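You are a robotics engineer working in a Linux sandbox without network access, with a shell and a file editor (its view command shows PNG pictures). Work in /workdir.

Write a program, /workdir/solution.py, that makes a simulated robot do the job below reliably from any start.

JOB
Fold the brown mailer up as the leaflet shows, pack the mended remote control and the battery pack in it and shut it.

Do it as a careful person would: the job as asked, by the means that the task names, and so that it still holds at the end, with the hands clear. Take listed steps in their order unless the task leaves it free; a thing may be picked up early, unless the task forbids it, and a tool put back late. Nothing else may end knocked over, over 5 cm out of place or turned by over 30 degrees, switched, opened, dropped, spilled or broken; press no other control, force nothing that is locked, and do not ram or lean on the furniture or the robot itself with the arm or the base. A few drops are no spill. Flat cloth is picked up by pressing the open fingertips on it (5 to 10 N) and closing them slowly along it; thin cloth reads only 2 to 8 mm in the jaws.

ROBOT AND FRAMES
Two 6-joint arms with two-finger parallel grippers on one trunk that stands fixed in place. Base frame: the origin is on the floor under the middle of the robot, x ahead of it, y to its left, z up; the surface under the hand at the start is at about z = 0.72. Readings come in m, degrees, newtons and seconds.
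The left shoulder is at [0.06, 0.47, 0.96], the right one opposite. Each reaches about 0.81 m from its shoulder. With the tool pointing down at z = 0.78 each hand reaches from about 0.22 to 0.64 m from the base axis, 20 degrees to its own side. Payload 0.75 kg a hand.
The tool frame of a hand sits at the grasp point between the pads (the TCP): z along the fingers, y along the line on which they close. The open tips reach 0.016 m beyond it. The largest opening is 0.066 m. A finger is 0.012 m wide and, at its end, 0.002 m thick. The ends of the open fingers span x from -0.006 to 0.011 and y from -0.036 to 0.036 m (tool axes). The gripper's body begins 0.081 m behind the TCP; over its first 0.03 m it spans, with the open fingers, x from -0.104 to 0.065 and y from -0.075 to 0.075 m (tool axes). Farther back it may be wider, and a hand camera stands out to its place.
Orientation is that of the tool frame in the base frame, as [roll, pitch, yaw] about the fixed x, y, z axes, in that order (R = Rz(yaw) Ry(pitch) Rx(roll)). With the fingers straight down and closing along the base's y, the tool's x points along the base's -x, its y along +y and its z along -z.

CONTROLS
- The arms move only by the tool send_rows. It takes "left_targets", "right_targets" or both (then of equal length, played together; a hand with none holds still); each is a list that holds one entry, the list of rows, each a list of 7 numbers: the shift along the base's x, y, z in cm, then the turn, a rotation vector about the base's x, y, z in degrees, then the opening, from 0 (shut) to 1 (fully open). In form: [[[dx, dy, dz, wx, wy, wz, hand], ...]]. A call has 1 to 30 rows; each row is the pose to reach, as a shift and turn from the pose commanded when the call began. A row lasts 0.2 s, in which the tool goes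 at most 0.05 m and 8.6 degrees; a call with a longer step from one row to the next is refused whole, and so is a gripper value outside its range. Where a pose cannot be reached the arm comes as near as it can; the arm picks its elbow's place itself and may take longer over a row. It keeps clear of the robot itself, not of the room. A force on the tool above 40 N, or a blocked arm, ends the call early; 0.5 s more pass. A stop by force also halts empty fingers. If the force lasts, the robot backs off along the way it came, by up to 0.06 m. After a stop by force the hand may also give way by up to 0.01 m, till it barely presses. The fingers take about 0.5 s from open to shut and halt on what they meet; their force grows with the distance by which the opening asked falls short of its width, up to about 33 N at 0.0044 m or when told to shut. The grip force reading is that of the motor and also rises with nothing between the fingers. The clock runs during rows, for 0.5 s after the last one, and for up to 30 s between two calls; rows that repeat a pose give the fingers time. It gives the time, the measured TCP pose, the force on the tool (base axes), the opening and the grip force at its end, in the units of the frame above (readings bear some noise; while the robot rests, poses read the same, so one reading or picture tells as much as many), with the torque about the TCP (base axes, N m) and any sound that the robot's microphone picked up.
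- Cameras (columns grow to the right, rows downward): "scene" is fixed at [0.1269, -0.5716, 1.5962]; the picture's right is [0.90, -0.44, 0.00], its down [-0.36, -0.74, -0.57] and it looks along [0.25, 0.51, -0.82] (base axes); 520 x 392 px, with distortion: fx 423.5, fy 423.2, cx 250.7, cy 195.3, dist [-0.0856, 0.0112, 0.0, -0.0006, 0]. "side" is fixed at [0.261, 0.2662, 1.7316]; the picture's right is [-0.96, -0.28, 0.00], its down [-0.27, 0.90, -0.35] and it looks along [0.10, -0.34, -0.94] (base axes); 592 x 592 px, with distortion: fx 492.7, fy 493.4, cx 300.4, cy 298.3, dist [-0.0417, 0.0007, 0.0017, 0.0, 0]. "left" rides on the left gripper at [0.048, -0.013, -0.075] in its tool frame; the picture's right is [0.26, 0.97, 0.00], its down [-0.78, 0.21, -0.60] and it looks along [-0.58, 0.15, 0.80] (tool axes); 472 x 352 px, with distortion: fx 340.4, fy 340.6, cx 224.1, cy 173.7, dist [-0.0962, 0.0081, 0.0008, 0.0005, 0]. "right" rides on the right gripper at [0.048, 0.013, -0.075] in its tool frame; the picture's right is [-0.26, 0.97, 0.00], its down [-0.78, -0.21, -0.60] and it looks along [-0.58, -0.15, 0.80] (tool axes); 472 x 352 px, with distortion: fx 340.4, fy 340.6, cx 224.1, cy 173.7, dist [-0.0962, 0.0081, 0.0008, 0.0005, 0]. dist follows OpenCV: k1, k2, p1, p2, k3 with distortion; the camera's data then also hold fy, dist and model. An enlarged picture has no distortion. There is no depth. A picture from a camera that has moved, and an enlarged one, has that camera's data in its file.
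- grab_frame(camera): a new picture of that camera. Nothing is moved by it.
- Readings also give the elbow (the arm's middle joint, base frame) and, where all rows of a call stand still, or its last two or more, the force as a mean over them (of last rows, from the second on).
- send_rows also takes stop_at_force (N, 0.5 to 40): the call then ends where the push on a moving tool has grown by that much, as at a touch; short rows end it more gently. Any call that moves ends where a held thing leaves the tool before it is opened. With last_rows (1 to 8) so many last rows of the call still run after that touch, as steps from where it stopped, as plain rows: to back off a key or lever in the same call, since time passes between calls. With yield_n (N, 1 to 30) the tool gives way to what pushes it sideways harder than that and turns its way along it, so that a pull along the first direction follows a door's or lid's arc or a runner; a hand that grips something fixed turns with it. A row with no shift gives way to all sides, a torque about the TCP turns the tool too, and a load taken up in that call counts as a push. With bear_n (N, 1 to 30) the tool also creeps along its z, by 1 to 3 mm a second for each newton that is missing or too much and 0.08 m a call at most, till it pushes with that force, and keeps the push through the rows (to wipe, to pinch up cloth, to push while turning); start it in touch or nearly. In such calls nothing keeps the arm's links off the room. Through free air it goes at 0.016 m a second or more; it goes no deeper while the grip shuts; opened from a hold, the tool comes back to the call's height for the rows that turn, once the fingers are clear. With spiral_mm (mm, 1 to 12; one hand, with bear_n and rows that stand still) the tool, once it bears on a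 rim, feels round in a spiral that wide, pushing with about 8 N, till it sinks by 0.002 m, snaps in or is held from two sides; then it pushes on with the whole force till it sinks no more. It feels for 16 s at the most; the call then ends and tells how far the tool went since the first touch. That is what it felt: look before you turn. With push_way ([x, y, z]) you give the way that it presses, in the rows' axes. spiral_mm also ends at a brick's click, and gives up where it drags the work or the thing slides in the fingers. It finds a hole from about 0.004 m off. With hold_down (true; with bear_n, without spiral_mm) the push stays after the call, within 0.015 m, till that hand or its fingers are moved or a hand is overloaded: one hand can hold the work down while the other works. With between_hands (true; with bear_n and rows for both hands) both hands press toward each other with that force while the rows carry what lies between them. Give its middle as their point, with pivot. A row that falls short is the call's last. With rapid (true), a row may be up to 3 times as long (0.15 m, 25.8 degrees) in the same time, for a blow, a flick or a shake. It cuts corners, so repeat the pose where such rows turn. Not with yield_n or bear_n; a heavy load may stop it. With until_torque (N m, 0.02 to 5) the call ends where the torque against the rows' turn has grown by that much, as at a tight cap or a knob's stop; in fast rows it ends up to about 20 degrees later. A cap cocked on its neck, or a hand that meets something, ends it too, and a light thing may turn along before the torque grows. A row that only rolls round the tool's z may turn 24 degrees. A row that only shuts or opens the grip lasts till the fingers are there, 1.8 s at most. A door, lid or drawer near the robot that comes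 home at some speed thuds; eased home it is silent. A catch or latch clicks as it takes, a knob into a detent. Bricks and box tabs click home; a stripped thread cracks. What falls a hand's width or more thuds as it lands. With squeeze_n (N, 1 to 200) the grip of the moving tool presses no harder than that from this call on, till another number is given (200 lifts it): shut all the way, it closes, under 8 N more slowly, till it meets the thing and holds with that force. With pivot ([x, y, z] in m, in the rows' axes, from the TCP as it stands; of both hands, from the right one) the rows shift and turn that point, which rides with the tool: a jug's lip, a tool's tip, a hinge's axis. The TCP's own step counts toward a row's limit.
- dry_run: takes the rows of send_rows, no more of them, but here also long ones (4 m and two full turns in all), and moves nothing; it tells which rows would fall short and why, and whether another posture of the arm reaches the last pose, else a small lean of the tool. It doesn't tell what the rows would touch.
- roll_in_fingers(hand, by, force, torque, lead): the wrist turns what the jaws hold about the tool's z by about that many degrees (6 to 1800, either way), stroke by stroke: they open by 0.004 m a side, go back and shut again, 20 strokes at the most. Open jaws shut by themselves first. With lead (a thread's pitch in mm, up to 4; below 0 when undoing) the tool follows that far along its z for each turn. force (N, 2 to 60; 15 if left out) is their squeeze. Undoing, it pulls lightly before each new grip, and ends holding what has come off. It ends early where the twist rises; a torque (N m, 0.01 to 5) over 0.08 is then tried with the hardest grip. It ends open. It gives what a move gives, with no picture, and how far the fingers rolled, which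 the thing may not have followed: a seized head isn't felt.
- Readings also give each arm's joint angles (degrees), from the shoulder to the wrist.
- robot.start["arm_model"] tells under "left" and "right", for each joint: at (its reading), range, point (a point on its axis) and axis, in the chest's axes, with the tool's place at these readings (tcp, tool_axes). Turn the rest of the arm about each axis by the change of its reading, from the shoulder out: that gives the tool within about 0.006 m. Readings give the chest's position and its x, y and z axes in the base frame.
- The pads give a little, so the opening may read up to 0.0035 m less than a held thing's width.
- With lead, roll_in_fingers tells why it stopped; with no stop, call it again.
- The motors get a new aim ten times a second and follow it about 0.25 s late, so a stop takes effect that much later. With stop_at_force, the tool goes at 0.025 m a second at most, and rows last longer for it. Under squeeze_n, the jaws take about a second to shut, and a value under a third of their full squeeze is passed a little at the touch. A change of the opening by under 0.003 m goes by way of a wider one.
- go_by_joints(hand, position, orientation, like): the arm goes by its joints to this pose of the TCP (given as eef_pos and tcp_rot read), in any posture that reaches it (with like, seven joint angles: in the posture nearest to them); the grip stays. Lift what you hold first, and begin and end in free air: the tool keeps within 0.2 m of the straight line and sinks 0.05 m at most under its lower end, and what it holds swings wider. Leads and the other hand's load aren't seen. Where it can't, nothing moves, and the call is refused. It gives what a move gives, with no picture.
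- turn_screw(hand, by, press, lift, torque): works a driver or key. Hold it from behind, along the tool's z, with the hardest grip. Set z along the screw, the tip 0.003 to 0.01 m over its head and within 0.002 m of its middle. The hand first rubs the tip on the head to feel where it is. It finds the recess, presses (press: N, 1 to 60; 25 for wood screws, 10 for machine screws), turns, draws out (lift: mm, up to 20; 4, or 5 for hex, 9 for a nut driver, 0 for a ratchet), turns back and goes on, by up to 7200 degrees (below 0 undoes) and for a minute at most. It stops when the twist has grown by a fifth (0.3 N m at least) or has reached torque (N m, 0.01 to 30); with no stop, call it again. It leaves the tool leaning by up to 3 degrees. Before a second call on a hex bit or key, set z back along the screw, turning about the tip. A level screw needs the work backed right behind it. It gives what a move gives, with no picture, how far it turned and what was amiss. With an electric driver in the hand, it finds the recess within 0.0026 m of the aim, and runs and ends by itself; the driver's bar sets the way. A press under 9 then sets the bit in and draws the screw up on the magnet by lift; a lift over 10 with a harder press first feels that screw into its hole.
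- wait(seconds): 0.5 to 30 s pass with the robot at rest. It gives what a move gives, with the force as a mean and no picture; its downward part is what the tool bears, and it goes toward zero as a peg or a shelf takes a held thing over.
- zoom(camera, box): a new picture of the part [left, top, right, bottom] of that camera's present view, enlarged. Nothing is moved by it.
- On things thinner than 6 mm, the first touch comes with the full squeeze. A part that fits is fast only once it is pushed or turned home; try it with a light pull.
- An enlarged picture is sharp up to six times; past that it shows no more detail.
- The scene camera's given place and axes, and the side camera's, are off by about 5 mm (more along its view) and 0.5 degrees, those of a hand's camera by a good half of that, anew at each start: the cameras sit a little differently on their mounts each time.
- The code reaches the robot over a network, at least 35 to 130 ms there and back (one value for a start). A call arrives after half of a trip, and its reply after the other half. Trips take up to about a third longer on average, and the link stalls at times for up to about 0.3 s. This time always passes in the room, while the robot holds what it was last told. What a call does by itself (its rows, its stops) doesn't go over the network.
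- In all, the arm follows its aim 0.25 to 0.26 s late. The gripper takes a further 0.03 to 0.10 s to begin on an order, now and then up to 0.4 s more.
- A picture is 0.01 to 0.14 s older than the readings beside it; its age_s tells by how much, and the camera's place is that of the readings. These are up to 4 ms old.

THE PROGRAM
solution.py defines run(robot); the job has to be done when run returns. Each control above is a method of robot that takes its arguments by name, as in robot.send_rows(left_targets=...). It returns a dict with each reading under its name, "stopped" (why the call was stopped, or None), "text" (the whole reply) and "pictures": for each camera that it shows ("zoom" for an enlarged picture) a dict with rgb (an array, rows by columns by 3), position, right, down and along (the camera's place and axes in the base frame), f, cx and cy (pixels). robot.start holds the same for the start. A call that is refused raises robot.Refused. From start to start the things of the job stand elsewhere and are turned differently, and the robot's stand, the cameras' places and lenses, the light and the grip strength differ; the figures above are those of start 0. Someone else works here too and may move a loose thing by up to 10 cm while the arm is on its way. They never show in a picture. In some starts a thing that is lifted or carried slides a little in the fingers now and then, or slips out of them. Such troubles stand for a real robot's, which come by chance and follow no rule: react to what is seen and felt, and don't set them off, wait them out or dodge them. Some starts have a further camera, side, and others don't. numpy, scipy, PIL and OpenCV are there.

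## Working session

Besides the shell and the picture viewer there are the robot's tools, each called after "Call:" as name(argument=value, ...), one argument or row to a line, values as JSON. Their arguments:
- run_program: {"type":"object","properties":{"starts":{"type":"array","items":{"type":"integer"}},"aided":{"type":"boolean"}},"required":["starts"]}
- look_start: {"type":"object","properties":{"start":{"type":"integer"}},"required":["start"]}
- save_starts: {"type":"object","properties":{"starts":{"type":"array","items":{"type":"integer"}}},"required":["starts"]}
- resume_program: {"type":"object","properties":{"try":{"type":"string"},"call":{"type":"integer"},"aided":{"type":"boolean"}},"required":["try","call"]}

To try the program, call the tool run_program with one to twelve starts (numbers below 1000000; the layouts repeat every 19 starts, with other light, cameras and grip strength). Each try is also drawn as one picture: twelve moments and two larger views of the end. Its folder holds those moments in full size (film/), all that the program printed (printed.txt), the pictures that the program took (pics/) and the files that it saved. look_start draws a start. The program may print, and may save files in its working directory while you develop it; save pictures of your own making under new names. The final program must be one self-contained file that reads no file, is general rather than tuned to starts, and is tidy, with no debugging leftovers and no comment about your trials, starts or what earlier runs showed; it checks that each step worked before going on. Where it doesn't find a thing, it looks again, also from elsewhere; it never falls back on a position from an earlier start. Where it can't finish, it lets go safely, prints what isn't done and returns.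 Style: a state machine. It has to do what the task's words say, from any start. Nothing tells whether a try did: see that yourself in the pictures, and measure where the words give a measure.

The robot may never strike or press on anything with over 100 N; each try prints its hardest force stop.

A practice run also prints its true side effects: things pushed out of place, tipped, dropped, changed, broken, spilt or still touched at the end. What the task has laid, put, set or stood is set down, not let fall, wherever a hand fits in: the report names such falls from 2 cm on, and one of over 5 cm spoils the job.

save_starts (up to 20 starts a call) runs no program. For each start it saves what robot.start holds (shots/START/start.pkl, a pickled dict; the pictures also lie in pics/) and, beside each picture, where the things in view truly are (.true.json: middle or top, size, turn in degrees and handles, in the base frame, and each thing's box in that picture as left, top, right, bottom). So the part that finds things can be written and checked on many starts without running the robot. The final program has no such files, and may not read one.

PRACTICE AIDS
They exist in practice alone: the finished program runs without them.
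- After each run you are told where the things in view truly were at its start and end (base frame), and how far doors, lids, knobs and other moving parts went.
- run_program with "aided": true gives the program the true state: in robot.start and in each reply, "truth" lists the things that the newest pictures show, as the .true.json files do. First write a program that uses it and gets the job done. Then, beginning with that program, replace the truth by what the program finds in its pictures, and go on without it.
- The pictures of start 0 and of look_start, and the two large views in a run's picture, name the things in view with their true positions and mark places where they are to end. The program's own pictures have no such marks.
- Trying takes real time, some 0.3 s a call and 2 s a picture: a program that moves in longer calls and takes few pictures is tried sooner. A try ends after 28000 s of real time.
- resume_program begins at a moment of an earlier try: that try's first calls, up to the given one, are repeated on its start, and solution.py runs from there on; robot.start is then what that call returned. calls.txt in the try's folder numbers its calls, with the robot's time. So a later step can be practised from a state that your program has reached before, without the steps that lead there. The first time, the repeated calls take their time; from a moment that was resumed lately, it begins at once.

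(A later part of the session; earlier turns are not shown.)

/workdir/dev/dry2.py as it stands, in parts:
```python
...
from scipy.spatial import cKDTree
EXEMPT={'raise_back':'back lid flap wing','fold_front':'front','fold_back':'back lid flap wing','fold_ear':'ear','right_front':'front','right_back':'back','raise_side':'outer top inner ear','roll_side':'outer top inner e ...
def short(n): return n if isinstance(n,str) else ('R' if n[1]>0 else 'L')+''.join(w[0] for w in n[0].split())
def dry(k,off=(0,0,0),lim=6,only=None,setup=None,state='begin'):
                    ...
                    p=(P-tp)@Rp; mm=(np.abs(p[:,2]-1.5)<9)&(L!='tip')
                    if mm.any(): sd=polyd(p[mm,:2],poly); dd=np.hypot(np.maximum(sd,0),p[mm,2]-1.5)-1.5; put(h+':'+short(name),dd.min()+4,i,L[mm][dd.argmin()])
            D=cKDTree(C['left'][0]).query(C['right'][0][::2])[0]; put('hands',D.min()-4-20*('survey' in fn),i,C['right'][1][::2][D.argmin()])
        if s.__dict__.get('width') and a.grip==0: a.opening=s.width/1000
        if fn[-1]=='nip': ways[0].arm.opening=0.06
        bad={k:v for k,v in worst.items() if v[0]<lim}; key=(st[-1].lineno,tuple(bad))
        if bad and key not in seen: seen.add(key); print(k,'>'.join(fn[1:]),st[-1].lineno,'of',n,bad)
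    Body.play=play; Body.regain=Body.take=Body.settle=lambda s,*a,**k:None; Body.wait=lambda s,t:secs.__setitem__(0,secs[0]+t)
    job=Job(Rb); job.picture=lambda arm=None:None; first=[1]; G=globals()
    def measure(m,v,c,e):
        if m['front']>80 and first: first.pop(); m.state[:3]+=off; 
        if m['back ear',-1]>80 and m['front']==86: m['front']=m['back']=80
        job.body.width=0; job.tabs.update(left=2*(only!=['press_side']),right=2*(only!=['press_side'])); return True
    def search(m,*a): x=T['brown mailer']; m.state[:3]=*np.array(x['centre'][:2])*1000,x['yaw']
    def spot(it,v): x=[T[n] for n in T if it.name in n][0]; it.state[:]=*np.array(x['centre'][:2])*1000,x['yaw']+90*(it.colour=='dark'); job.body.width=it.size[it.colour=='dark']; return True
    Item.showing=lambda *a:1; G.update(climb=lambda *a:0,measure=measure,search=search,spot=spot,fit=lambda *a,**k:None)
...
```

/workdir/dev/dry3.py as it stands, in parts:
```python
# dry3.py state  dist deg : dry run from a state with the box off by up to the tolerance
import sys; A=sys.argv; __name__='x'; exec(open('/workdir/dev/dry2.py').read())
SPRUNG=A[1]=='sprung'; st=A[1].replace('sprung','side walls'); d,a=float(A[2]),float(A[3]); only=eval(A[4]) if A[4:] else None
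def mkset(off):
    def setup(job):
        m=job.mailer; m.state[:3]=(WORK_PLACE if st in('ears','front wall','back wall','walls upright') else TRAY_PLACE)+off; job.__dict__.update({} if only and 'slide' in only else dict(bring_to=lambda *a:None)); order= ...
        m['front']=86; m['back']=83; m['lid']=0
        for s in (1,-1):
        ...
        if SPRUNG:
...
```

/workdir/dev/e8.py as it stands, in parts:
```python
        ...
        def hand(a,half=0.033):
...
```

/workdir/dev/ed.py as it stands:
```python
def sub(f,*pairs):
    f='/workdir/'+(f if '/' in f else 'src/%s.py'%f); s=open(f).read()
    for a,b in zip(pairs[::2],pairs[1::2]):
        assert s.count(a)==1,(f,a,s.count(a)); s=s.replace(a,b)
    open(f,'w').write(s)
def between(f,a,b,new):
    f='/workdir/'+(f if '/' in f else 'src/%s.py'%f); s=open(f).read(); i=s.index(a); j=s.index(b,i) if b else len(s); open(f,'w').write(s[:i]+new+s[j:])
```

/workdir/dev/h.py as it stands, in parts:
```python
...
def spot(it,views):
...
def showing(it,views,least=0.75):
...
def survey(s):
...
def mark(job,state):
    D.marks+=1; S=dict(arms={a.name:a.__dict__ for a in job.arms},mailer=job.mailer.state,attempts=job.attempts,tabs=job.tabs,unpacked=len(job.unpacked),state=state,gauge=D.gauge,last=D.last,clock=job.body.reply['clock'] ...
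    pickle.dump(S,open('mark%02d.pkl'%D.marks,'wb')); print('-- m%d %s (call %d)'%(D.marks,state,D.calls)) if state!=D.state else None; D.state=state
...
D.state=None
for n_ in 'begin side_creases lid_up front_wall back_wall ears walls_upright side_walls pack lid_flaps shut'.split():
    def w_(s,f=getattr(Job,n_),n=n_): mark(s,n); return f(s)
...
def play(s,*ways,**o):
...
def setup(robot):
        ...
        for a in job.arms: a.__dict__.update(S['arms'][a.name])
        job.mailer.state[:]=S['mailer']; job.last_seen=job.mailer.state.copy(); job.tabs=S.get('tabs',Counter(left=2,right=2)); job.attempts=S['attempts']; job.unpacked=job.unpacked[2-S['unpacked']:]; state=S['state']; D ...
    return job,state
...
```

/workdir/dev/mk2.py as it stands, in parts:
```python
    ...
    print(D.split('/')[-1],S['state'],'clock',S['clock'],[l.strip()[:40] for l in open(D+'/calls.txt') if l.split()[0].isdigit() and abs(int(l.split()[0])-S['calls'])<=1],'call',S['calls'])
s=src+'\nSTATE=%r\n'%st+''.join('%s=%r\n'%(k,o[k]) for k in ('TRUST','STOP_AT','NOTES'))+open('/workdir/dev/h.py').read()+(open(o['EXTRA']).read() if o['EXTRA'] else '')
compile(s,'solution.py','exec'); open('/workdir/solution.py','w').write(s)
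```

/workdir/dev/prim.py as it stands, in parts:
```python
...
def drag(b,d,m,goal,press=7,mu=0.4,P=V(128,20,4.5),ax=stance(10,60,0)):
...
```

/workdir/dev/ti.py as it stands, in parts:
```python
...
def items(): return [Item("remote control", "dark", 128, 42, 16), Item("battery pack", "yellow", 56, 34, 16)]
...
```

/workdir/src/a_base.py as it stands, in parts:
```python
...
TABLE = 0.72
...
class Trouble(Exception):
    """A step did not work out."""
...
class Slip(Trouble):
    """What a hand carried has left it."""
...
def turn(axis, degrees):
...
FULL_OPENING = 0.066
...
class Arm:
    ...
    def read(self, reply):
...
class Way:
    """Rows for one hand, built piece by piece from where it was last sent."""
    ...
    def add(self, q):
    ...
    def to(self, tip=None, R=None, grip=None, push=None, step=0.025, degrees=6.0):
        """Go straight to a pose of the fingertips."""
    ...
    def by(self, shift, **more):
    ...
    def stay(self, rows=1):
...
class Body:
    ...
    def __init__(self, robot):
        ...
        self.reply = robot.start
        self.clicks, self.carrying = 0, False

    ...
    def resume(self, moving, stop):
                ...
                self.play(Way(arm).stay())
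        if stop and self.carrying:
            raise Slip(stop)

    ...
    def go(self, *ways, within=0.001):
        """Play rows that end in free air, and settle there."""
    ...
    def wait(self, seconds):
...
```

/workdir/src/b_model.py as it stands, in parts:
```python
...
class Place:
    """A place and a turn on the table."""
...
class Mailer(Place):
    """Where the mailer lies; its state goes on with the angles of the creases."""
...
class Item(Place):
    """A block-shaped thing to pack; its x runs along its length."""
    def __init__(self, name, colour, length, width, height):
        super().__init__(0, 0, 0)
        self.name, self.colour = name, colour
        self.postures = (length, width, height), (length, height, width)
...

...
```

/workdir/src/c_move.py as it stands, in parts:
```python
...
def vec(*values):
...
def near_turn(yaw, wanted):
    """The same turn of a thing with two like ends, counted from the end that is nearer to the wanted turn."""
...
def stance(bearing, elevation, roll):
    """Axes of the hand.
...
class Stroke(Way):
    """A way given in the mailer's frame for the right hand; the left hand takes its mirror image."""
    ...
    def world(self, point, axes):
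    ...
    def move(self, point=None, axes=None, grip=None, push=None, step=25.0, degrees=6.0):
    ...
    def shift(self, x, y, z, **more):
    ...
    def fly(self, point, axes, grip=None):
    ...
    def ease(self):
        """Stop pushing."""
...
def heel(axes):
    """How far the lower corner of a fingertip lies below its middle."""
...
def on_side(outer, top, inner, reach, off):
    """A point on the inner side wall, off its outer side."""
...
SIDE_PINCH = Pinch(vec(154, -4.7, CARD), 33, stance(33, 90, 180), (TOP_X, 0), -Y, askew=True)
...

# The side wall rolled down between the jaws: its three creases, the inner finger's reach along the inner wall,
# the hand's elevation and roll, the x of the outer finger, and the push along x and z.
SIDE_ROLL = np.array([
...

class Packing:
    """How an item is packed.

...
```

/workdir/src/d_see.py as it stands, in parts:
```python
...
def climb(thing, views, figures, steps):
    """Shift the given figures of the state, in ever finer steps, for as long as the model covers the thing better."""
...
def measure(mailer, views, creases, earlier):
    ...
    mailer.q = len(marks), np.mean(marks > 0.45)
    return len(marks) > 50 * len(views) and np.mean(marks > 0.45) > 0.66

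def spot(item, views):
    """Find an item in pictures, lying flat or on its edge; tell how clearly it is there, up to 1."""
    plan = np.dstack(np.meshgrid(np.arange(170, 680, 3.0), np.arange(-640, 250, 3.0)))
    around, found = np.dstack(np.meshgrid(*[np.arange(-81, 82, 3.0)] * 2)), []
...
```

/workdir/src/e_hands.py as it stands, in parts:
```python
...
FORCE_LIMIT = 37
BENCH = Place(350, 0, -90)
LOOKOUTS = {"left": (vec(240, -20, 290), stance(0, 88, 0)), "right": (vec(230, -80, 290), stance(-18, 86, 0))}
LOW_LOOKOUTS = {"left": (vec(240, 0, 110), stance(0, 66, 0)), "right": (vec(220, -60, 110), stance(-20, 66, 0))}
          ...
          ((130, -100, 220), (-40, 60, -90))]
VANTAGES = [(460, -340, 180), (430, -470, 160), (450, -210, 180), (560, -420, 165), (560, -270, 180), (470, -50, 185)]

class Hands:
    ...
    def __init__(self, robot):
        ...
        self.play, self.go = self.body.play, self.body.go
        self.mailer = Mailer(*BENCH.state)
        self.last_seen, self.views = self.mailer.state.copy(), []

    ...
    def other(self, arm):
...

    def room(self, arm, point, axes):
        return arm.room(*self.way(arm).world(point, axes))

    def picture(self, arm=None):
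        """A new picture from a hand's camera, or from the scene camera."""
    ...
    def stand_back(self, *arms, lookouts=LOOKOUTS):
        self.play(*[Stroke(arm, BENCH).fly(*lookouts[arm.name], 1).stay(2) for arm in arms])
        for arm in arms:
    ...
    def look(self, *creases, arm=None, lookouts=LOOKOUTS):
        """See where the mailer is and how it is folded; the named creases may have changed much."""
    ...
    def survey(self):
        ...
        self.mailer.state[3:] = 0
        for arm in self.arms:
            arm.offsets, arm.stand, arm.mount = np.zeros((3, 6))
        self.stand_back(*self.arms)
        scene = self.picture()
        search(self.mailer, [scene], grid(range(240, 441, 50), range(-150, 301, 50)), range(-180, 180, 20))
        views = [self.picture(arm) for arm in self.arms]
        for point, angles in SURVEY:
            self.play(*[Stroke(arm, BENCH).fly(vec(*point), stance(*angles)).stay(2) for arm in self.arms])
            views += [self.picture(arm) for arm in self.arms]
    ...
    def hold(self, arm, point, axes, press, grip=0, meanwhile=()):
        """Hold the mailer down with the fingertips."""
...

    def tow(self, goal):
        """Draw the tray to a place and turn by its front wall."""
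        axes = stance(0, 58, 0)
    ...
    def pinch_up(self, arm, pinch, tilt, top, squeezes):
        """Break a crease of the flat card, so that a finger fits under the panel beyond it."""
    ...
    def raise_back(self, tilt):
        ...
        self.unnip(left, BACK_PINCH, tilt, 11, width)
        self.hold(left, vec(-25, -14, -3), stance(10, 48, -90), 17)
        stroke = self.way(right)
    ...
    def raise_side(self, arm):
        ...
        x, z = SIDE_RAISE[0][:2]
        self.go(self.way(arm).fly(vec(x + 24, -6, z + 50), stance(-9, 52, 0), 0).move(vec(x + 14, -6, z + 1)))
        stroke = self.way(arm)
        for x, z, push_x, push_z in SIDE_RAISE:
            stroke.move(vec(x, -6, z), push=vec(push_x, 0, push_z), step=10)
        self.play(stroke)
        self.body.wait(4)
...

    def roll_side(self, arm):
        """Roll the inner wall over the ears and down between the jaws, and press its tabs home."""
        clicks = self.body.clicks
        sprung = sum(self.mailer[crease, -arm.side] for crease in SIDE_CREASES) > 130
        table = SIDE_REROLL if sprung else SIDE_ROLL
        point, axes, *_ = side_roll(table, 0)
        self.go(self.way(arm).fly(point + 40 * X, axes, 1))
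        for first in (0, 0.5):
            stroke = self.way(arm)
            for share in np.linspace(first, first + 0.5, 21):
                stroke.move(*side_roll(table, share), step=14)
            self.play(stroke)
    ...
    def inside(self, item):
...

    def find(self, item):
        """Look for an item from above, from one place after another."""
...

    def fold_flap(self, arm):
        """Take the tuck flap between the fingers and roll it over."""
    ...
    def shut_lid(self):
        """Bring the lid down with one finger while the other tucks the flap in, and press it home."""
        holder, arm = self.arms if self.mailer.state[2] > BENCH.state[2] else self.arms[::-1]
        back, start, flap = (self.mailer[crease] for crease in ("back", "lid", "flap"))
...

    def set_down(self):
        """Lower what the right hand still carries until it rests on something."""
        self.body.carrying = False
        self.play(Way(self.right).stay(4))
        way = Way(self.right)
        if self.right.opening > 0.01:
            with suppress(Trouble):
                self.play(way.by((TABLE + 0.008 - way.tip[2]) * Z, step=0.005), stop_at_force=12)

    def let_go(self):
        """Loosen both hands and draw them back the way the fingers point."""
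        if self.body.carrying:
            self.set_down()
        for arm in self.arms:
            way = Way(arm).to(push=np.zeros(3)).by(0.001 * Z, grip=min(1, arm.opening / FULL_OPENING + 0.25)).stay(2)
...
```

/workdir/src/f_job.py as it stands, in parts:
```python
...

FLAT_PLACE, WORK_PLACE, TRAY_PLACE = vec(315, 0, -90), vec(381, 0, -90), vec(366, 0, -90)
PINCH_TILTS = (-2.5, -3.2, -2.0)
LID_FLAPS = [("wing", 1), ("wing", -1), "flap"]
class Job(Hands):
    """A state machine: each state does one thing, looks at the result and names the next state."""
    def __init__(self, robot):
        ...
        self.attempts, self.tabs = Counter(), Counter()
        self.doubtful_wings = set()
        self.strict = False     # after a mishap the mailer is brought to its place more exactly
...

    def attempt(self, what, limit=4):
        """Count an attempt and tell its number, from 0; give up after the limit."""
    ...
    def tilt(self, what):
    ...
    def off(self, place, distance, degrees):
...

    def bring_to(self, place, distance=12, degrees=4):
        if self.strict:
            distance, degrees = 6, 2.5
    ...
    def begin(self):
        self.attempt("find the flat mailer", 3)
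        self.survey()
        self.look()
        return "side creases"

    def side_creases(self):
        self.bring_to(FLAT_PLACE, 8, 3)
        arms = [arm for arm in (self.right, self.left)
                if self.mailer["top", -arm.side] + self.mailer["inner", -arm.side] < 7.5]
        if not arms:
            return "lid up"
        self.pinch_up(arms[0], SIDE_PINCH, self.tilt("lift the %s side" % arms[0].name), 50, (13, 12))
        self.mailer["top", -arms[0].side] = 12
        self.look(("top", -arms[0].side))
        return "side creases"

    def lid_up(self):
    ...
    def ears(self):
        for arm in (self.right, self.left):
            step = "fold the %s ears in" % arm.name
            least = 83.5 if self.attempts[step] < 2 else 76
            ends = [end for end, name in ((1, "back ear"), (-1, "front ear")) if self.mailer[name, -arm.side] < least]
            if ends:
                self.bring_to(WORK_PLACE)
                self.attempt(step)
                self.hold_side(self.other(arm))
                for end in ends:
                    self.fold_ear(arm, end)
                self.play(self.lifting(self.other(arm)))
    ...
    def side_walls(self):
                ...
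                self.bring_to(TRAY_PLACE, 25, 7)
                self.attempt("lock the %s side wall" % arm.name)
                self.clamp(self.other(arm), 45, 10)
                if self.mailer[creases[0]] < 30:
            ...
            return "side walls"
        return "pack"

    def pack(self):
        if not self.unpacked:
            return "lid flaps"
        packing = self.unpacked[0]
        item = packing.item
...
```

```bash
cd /workdir; cp -r src old/src_v7
cat > /tmp/e.py <<'E'
exec(open('/workdir/dev/ed.py').read())
sub('a_base','self.clicks, self.carrying = 0, False','self.clicks, self.carrier = 0, None','if stop and self.carrying:','if stop and self.carrier:')
sub('d_see','np.mean(marks > 0.45) > 0.66','np.mean(marks > 0.45) > (0.64 if len(views) > 1 else 0.5)',
 'np.arange(-640, 250, 3.0)','np.arange(-640, 500, 3.0)')
sub('c_move','''
# The side wall rolled down''','''
# Shut fingers at the root of the inner wall: the three creases, the hand's elevation, and the push along x and z.
SIDE_CREASE = [(46, 20, 30, 40, 0, 0), (70, 25, 35, 48, -2.5, 0), (90, 32, 38, 58, -4, -1), (90, 55, 42, 72, -4, -4),
               (90, 75, 45, 82, -2.5, -7), (90, 92, 45, 86, -1, -9)]

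# The side wall rolled down''')
between('c_move','class Packing:',None,'''class Grasp:
    """The hand takes an item with these axes, across that side of it, counting the item's turn from near yaw."""

    def __init__(self, yaw, axes, across):
        self.yaw, self.axes, self.across = yaw, axes, across
        self.point, self.lookout = 4 * Z + heel(axes), 16 * Z + axes @ vec(90, 0, -145)


BY_THE_SIDES = Grasp(0, stance(0, 76, 180), 1)
BY_THE_ENDS = Grasp(90, turn(X, 25) @ stance(0, 90, -90), 0)
''')
sub('e_hands','BENCH = Place(350, 0, -90)\n','',
'''VANTAGES = [(460, -340, 180), (430, -470, 160), (450, -210, 180), (560, -420, 165), (560, -270, 180), (470, -50, 185)]''',
'''VANTAGES = [(460, -340, 180), (430, -470, 160), (450, -210, 180), (560, -420, 165), (590, -260, 190), (470, -50, 185),
            (590, 260, 170), (460, 400, 180), (450, 210, 180)]''',
'''        self.mailer = Mailer(*BENCH.state)
''','''        self.bench = Place(350, 0, -90)     # the middle of the room that both hands work in
        self.mailer = Mailer(*self.bench.state)
''','''Stroke(arm, BENCH).fly(*lookouts''','''Stroke(arm, self.bench).fly(*lookouts''',
'''Stroke(arm, BENCH).fly(vec''','''Stroke(arm, self.bench).fly(vec''','BENCH.state[2]','self.bench.state[2]',
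'''range(-180, 180, 20))
''','''range(-180, 180, 20))
        self.bench.state[1] = np.clip(self.mailer.state[1] - 130, self.bench.state[1], 50)
''',
'''    def room(self, arm, point, axes):
''','''    def hand_for(self, y):
        return self.left if y > self.bench.state[1] + 20 else self.right

    def room(self, arm, point, axes):
''',
'''vec(-25, -14, -3), stance(10, 48, -90), 17)''','''vec(-25, max(-14, 300 - self.mailer.state[0]), -3), stance(10, 48, -90), 17)''',
'''    def tow(self, goal):
''','''    def drag(self, goal):
        """Bring the flat blank in from afar under the open fingers of one hand; most of its turn comes last."""
        arm, axes = self.hand_for(self.mailer.state[1]), stance(0, 88, 90)
        self.hold(arm, vec(0, 40, 0), axes, 12, 1)
        stroke, start = self.way(arm), self.mailer.state[:3].copy()
        point = stroke.point
        for share in np.linspace(0, 1, 45)[1:]:
            self.mailer.state[:3] = start + (goal - start) * np.clip(2 * share - vec(0, 0, 1), 0, 1)
            stroke.move(point, axes)
        self.play(stroke.stay(3).ease().shift(0, 0, 15).shift(20, 0, 80))

    def tow(self, goal):
''',
'''stance(-9, 52, 0), 0).move(vec(x + 14, -6, z + 1)))
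''','''stance(-9, 46, 0), 0).move(vec(x + 14, -6, z + 0.5)))
''','''            stroke.move(vec(x, -6, z), push=vec(push_x, 0, push_z), step=10)
''','''            stroke.move(vec(x, -6, z), stance(-9, min(52, 45 + z / 4), 0), push=vec(push_x, 0, push_z), step=10)
''','''    def roll_side(self, arm):
''','''    def crease_side(self, arm):
        """Bend the top crease of a raised side wall, where the crease next to it has given way first."""
        poses = [(on_side(*creases, 9, 4) - 6 * Y, stance(-9, elevation, 0), 0, vec(push_x, 0, push_z))
                 for *creases, elevation, push_x, push_z in SIDE_CREASE]
        self.go(self.way(arm).fly(poses[0][0] + vec(25, 0, 0), poses[0][1], 0))
        stroke = self.way(arm)
        for pose in poses:
            stroke.move(*pose, step=6)
        self.play(stroke)
        self.body.wait(6)
        self.play(self.way(arm).move(vec(96, -6, 88), stance(-9, 60, 0), push=0 * Z).move(vec(175, -6, 100)))
        self.mailer["top", -arm.side], self.mailer["inner", -arm.side] = 50, 30

    def roll_side(self, arm):
''','SIDE_CREASES) > 130','SIDE_CREASES) > 120')
between('e_hands','    def find(self, item):','    def fold_flap(','''    def in_the_way(self, item):
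        """Tell whether the last pictures show the item where the mailer is to be folded."""
        return any(spot(item, [view]) > 0.85
                   and abs(item.state[1] - self.bench.state[1]) < (270 if item.state[0] < 530 else 175)
                   for view in self.views)

    def find(self, item):
        """Look for an item from above, from one place after another."""
        for place in sorted(VANTAGES, key=lambda place: np.linalg.norm(place[:2] - item.state[:2] - (40, 0))):
            arm = self.hand_for(place[1])
            self.play(Stroke(arm, Place(*place)).fly(vec(20, 0, 285), stance(0, 60, 180), 1).stay(2))
            if spot(item, [self.picture(arm)]) > (0.6 if self.inside(item) else 0.85):
                return
            self.stand_back(arm)
        raise Trouble("the %s is not seen" % item.name)

    def face(self, arm, item, grasp):
        """Of an item's two ends, count that one as its head from which the hand reaches it well."""
        usual, choices = near_turn(item.state[2], grasp.yaw), []
        for item.state[2], enough in ((usual, 8), (usual + 180, 4)):
            rooms = [arm.room(*Stroke(arm, item).world(point, grasp.axes)) for point in (grasp.point, grasp.lookout)]
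            choices.append((min(enough, *rooms), item.state[2]))
        item.state[2] = max(choices)[1]

    def pick(self, arm, item, grasp):
        """Look at an item closely and take it; tell whether it is in the hand."""
        for _ in range(3):
            self.face(arm, item, grasp)
            expected = item.state.copy()
            self.play(Stroke(arm, item).fly(grasp.lookout, grasp.axes, 1).stay(2))
            if spot(item, [self.picture(arm)]) < 0.85:
                item.state = expected
                return False
            item.state[2] = near_turn(item.state[2], expected[2])
            if np.abs(item.state - expected).max() < 15:
                break
        self.go(Stroke(arm, item).move(grasp.point + (item.size[2] + 10) * Z, grasp.axes))
        views, expected = [self.picture(arm)], item.state.copy()
        climb(item, views, (0, 1, 2), (4, 2))
        still_there = item.showing(views, 0.3) > 0.7 and np.abs(item.state - expected).max() < 9
        item.state = expected
        if still_there:
            self.play(Stroke(arm, item).move(grasp.point, step=5).stay(), stop_at_force=12)
            self.play(Stroke(arm, item).move(grip=0).stay(2), squeeze_n=20)
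            if abs(arm.opening * 1000 + 1 - item.size[grasp.across]) < 4:
                self.body.carrier = arm
                return True
        self.play(Stroke(arm, item).shift(0, 0, 1, grip=1).stay(2).shift(0, 0, 100), squeeze_n=200)
        return False

    def releasing(self, arm):
        """The start of a stroke that lets go of an item which has been set down."""
        self.body.carrier = None
        return self.way(arm).shift(0, 0, 0.5, grip=min(1, (arm.opening + 0.007) / FULL_OPENING), push=0 * Z).stay(2)

    def set_aside(self, arm, item, place):
        """Carry what the hand holds by its sides to a place on the table, low all the way, and set it down."""
        point, axes = BY_THE_SIDES.point, BY_THE_SIDES.axes
        item.state[:] = place
        self.go(Stroke(arm, item).shift(0, 0, 20, step=10).fly(point + 20 * Z, axes), within=0.002)
        self.play(Stroke(arm, item).move(point, step=3).move(push=-2 * Z))
        self.play(self.releasing(arm).shift(0, 0, 80), squeeze_n=200)

    def put(self, arm, item, grasp, goal, above):
        """Carry what the hand holds into the tray, low all the way, and lower it to its goal from that far above."""
        point, axes, width = grasp.point + goal + 3.5 * Z, grasp.axes, arm.opening
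        y = (point + above)[1] + 4
        beside = self.way(arm).shift(0, 0, 30, step=12).fly(vec(310, y, 40), axes).move(vec(245, y, 40))
        self.go(beside.move(vec(190, y, 88)).move(point + above + vec(0, -8, 10)).move(point + above))
        if abs(arm.opening - width) > 0.004:
            raise Slip("the %s has left the hand" % item.name)
        self.play(self.way(arm).move(point + 0.15 * above, step=10).move(point, step=3).move(push=-2 * Z))
        self.play(self.releasing(arm).move(point + above, step=12).shift(0, -15, 30).move(vec(170, -40, 150)),
                  squeeze_n=200)
        item.state[:] = *(self.mailer.origin * 1000 + self.mailer.axes @ goal)[:2], self.mailer.state[2]

''')
between('e_hands','    def set_down(self):','        for arm in self.arms:\n            way = Way(arm).to(push','''    def set_down(self):
        """Lower what a hand still carries until it rests on something."""
        arm, self.body.carrier = self.body.carrier, None
        self.play(Way(arm).stay(4))
        way = Way(arm)
        if arm.opening > 0.01:
            with suppress(Trouble):
                self.play(way.by((TABLE + 0.008 - way.tip[2]) * Z, step=0.005), stop_at_force=12)

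    def let_go(self):
        """Loosen both hands and draw them back the way the fingers point."""
        if self.body.carrier:
            self.set_down()
''')
between('f_job','FLAT_PLACE, WORK_PLACE','PINCH_TILTS','''FLAT_PLACE, WORK_PLACE, TRAY_PLACE = -33, 31, 16        # how far ahead of the bench's middle the mailer lies
SPARE_PLACES = {"left": [(585, 255, 68), (400, 440, 0)], "right": [(600, -245, 225), (450, -380, 180)]}
''')
between('f_job','        self.doubtful_wings = set()','    def attempt(','''        self.doubtful_wings, self.kinked_sides = set(), set()
        self.strict = False     # after a mishap the mailer is brought to its place more exactly
        self.unpacked = {
            Item("remote control", "dark", 128, 42, 16): (BY_THE_SIDES, vec(0, -10, 0), vec(0, -24, 68)),
            Item("battery pack", "yellow", 56, 34, 16): (BY_THE_ENDS, vec(0, 33, 0), vec(0, -35, 70))}

''')
sub('f_job','''    def bring_to(self, place, distance=12, degrees=4):
''','''    def bring_to(self, ahead, distance=12, degrees=4):
        place = self.bench.state + ahead * X
''','''        self.attempt("find the flat mailer", 3)
        self.survey()
        self.look()
        return "side creases"
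''','''        self.attempt("find the flat mailer", 5)
        self.survey()
        self.look()
        return "make room"

    def make_room(self):
        for item in self.unpacked:
            known = item.state.copy()
            if self.in_the_way(item):
                self.attempt("set the %s aside" % item.name, 5)
                arm = self.hand_for(item.state[1])
                place = max(SPARE_PLACES[arm.name], key=lambda place: min(
                    110, *(np.linalg.norm(other.state[:2] - place[:2]) for other in self.unpacked if other is not item)))
                if self.pick(arm, item, BY_THE_SIDES):
                    self.set_aside(arm, item, place)
                self.look()
                return "make room"
            item.state = known
        if not self.off(self.bench.state, 160, 50):
            return "side creases"
        self.drag(self.bench.state + FLAT_PLACE * X)
        return "begin"
''','''        self.bring_to(FLAT_PLACE, 8, 3)
        arms = [arm for arm in (self.right, self.left)
                if self.mailer["top", -arm.side] + self.mailer["inner", -arm.side] < 7.5]
        if not arms:
            return "lid up"
        self.pinch_up(arms[0], SIDE_PINCH, self.tilt("lift the %s side" % arms[0].name), 50, (13, 12))
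        self.mailer["top", -arms[0].side] = 12
        self.look(("top", -arms[0].side))
        return "side creases"
''','''        for arm in (self.right, self.left):
            step, top = "lift the %s side" % arm.name, ("top", -arm.side)
            if self.mailer[top] + self.mailer["inner", -arm.side] < (10.5 if self.attempts[step] < 3 else 8):
                self.bring_to(FLAT_PLACE + self.bench.state[1], 8, 3)
                self.pinch_up(arm, SIDE_PINCH, self.tilt(step), 50, (13, 12))
                self.mailer[top] = 12
                self.look(top)
                return "side creases"
        return "lid up"
''','''side wall" % arm.name)
''','''side wall" % arm.name, 5)
''','''                clicks = self.body.clicks
                if self.mailer[creases[0]] >= 30:
                    self.roll_side(arm)
''','''                clicks = self.body.clicks
                if self.mailer[creases[0]] < 30:
                    self.kinked_sides.add(arm)
                else:
                    if arm in self.kinked_sides:
                        self.kinked_sides.remove(arm)
                        self.crease_side(arm)
                    self.roll_side(arm)
''')
between('f_job','        packing = self.unpacked[0]','        return "pack"\n\n    def lid_flaps','''        item, (grasp, goal, above) = next(iter(self.unpacked.items()))
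        self.attempt("pack the " + item.name, 7)
        self.bring_to(TRAY_PLACE, 15, 6)
        self.find(item)
        packed, arm = self.inside(item), self.hand_for(item.state[1])
        if not packed and self.pick(arm, item, grasp):
            self.put(arm, item, grasp, goal, above)
            self.look(*LID_FLAPS)
            climb(item, self.views, (0, 1, 2), (8, 4, 2))
            packed = item.showing(self.views, 0.4) > 0.45 and self.inside(item)
        if packed:
            del self.unpacked[item]
''')
sub('b_model','''        super().__init__(0, 0, 0)
        self.name, self.colour''','''        super().__init__(420, -340, 0)      # where the search for it begins
        self.name, self.colour''')
sub('dev/h.py',"'begin side_creases","'begin make_room side_creases","job.unpacked=job.unpacked[2-S['unpacked']:]","job.unpacked=dict(list(job.unpacked.items())[2-S['unpacked']:]); job.bench.state[:]=S.get('bench',job.bench.state)","tabs=job.tabs,","tabs=job.tabs,bench=job.bench.state,")
sub('dev/dry2.py',"'raise_side':","'crease_side':'outer top inner ear','raise_side':",
"m.state[:3]=*np.array(x['centre'][:2])*1000,x['yaw']\n","m.state[:3]=(*np.array(x['centre'][:2])*1000,x['yaw']) if job.attempts['find the flat mailer']<2 else m.state[:3]\n",
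"it.state[:]=*np.array(x['centre'][:2])*1000,x['yaw']+90*(it.colour=='dark'); job.body.width=it.size[it.colour=='dark']","it.state[:]=(*np.array(x['centre'][:2])*1000,x['yaw']+90*(it.colour=='dark')) if not job.attempts['set the %s aside'%it.name] else it.state; job.body.width=it.size[it.colour=='dark' or job.mailer['front']<1]",
"job=Job(Rb);","job=Job(Rb); G0=globals(); G0['job']=job;")
sub('dev/dry3.py',"else TRAY_PLACE)+off","else TRAY_PLACE)*X+job.bench.state+off")
E
python3 /tmp/e.py; python3 dev/dry2.py "[0,17]" "(0,0,0)" 4 2>&1 | cut -c1-220
```

```text
Traceback (most recent call last):
  File "/workdir/dev/dry2.py", line 57, in <module>
    for k in eval(sys.argv[1]): dry(k,*[eval(a) for a in sys.argv[2:]])
                                ~~~^^^^^^^^^^^^^^^^^^^^^^^^^^^^^^^^^^^^
  File "/workdir/dev/dry2.py", line 54, in dry
    job.run(state); print(k,'%.0f s'%secs[0])
    ~~~~~~~^^^^^^^
  File "/workdir/src/f_job.py", line 246, in run
    state = getattr(self, state.replace(" ", "_"))()
  File "/workdir/src/f_job.py", line 62, in make_room
    if self.in_the_way(item):
       ~~~~~~~~~~~~~~~^^^^^^
  File "/workdir/src/e_hands.py", line 370, in in_the_way
    return any(spot(item, [view]) > 0.85
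  File "/workdir/src/e_hands.py", line 370, in <genexpr>
    return any(spot(item, [view]) > 0.85
               ~~~~^^^^^^^^^^^^^^
  File "/workdir/dev/dry2.py", line 44, in spot
    def spot(it,v): x=[T[n] for n in T if it.name in n][0]; it.state[:]=(*np.array(x['centre'][:2])*1000,x['yaw']+90*(it.colour=='dark')) if not job.attempts['set the %s aside'%it.name] else it.state; job.body.width=it.s
                                                                                                                                                                                                                        ~~~~
TypeError: tuple indices must be integers or slices, not numpy.bool
```

```bash
cd /workdir && ls src && wc -l src/*.py && cat dev/dry2.py && cat dev/mk2.py && cat dev/ed.py
```

```text
a_base.py
b_model.py
c_move.py
d_see.py
e_hands.py
f_job.py
z_run.py
  378 src/a_base.py
  185 src/b_model.py
  263 src/c_move.py
  327 src/d_see.py
  539 src/e_hands.py
  255 src/f_job.py
    4 src/z_run.py
 1951 total
# dry run of the production moves: perfect arms; reach, slab, table, card, hand-hand
exec(open('/workdir/dev/lib.py').read()); import traceback
g=open('/workdir/dev/geo.py').read(); exec(g[g.index('def boxpts'):])
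from scipy.spatial import cKDTree
EXEMPT={'raise_back':'back lid flap wing','fold_front':'front','fold_back':'back lid flap wing','fold_ear':'ear','right_front':'front','right_back':'back','crease_side':'outer top inner ear','raise_side':'outer top inner ear','roll_side':'outer top inner ear','clamp':'front','unclamp':'front','fold_flap':'flap','fold_wing':'wing','pinch_wing':'wing lid','shut_lid':'lid flap wing back','pinch_up':'top inner'}
def short(n): return n if isinstance(n,str) else ('R' if n[1]>0 else 'L')+''.join(w[0] for w in n[0].split())
def dry(k,off=(0,0,0),lim=6,only=None,setup=None,state='begin'):
    class Rb: start=pickle.load(open('/workdir/shots/%d/start.pkl'%k,'rb')); Refused=KeyError
    t=json.load(open(glob.glob('/workdir/shots/%d/pics/*scene.true.json'%k)[0])); t=t if isinstance(t,list) else t.get('things',t)
    for f in glob.glob('/workdir/shots/%d/pics/*.true.json'%k): u=json.load(open(f)); t+=u if isinstance(u,list) else u['things']
    T={x['name']:x for x in t}; secs=[0]; seen=set()
    def play(s,*ways,**o):
        n=max(len(w.rows) for w in ways); secs[0]+=0.2*n+0.6; worst={}; st=[f for f in traceback.extract_stack() if f.filename.endswith(('e_hands.py','f_job.py'))]; fn=[f.name for f in st]
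        ex=' '.join(EXEMPT.get(f,'') for f in fn).split(); m=job.mailer; FR=m.frames()
        def put(k,v,i,l=''):
            if k not in worst or v<worst[k][0]: worst[k]=(round(float(v)),i,str(l))
        for w in ways: w.stay(n-len(w.rows))
        for i in range(n):
            for w in ways: a=w.arm; a.q=a.goal=w.rows[i][0]; a.grip=w.rows[i][1]; a.push=w.rows[i][2]; a.opening=0.066*a.grip
            if only and not set(only)&set(fn): continue
            C={}
            for h,a in s.arms.items(): tip,R=a.pose(); P,L=handpts(66*a.grip,-a.side); C[h]=tip*1000+P@R.T,L
            for w in ways:
                a=w.arm; P,L=C[a.name]; h=a.name[0]; q=a.q
                put(h+'room',np.degrees(min((q-JOINT_LOW).min(),(JOINT_HIGH-q).min(),abs(q[4]),q[2]-0.3)),i,np.degrees(q).round())
                mm=(L!='tip')&(L!='fing'); z=P[mm,2]-720; put(h+'table',z.min(),i,L[mm][z.argmin()])
                kk=np.maximum(P[:,0]-185,P[:,2]-840); put(h+'slab',kk.min(),i,L[kk.argmin()])
                for name,Rp,tp,poly in zip(NAMES,*FR,OUTLINES):
                    if abs(Rp[2,2]-1)<1e-3 and tp[2]<725 or any(z in str(name) for z in ex): continue
                    p=(P-tp)@Rp; mm=(np.abs(p[:,2]-1.5)<9)&(L!='tip')
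                    if mm.any(): sd=polyd(p[mm,:2],poly); dd=np.hypot(np.maximum(sd,0),p[mm,2]-1.5)-1.5; put(h+':'+short(name),dd.min()+4,i,L[mm][dd.argmin()])
            D=cKDTree(C['left'][0]).query(C['right'][0][::2])[0]; put('hands',D.min()-4-20*('survey' in fn),i,C['right'][1][::2][D.argmin()])
        if s.__dict__.get('width') and a.grip==0: a.opening=s.width/1000
        if fn[-1]=='nip': ways[0].arm.opening=0.06
        bad={k:v for k,v in worst.items() if v[0]<lim}; key=(st[-1].lineno,tuple(bad))
        if bad and key not in seen: seen.add(key); print(k,'>'.join(fn[1:]),st[-1].lineno,'of',n,bad)
    Body.play=play; Body.regain=Body.take=Body.settle=lambda s,*a,**k:None; Body.wait=lambda s,t:secs.__setitem__(0,secs[0]+t)
    job=Job(Rb); G0=globals(); G0['job']=job; job.picture=lambda arm=None:None; first=[1]; G=globals()
    def measure(m,v,c,e):
        if m['front']>80 and first: first.pop(); m.state[:3]+=off; 
        if m['back ear',-1]>80 and m['front']==86: m['front']=m['back']=80
        job.body.width=0; job.tabs.update(left=2*(only!=['press_side']),right=2*(only!=['press_side'])); return True
    def search(m,*a): x=T['brown mailer']; m.state[:3]=(*np.array(x['centre'][:2])*1000,x['yaw']) if job.attempts['find the flat mailer']<2 else m.state[:3]
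    def spot(it,v): x=[T[n] for n in T if it.name in n][0]; it.state[:]=(*np.array(x['centre'][:2])*1000,x['yaw']+90*(it.colour=='dark')) if not job.attempts['set the %s aside'%it.name] else it.state; job.body.width=it.size[it.colour=='dark' or job.mailer['front']<1]; return True
    Item.showing=lambda *a:1; G.update(climb=lambda *a:0,measure=measure,search=search,spot=spot,fit=lambda *a,**k:None)
    def rec(): traceback.print_exc(limit=-4); raise GiveUp('dry')
    job.recover=lambda:(_ for _ in ()).throw(GiveUp('dry'))
    add=Way.add
    def add2(s,q):
        try: add0(s,q)
        except Trouble: print(k,'UNREACHABLE',[(f.name,f.lineno) for f in traceback.extract_stack() if f.filename.endswith(('e_hands.py','f_job.py'))][1:],None if q is None else np.degrees(q),np.degrees(s.q)); raise
    Way.add=add2
    if setup: setup(job)
    job.run(state); print(k,'%.0f s'%secs[0])
add0=Way.add
if __name__=='__main__':
    for k in eval(sys.argv[1]): dry(k,*[eval(a) for a in sys.argv[2:]])
import sys,glob,base64,pickle,re
# mk2.py [TRUST=1] [STOP_AT='x'] [NOTES=[..]] [FROM='run/mark'] [EXTRA='file']
o=dict(TRUST=0,STOP_AT=None,NOTES=[],FROM=None,EXTRA=None)
for a in sys.argv[1:]: k,v=a.split('=',1); o[k]=v.split(',') if k=='NOTES' else int(v) if k=='TRUST' else v
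src=''.join(open(f).read() for f in sorted(glob.glob('/workdir/src/[a-y]_*.py'))); st=''
if o['FROM']:
    r,st,k=o['FROM'].split('/'); D='/workdir/runs/%03d_start%s'%(int(r),st); raw=open(D+'/mark%02d.pkl'%int(k),'rb').read(); st=base64.b64encode(raw).decode(); S=pickle.loads(raw)
    print(D.split('/')[-1],S['state'],'clock',S['clock'],[l.strip()[:40] for l in open(D+'/calls.txt') if l.split()[0].isdigit() and abs(int(l.split()[0])-S['calls'])<=1],'call',S['calls'])
s=src+'\nSTATE=%r\n'%st+''.join('%s=%r\n'%(k,o[k]) for k in ('TRUST','STOP_AT','NOTES'))+open('/workdir/dev/h.py').read()+(open(o['EXTRA']).read() if o['EXTRA'] else '')
compile(s,'solution.py','exec'); open('/workdir/solution.py','w').write(s)
def sub(f,*pairs):
    f='/workdir/'+(f if '/' in f else 'src/%s.py'%f); s=open(f).read()
    for a,b in zip(pairs[::2],pairs[1::2]):
        assert s.count(a)==1,(f,a,s.count(a)); s=s.replace(a,b)
    open(f,'w').write(s)
def between(f,a,b,new):
    f='/workdir/'+(f if '/' in f else 'src/%s.py'%f); s=open(f).read(); i=s.index(a); j=s.index(b,i) if b else len(s); open(f,'w').write(s[:i]+new+s[j:])
```

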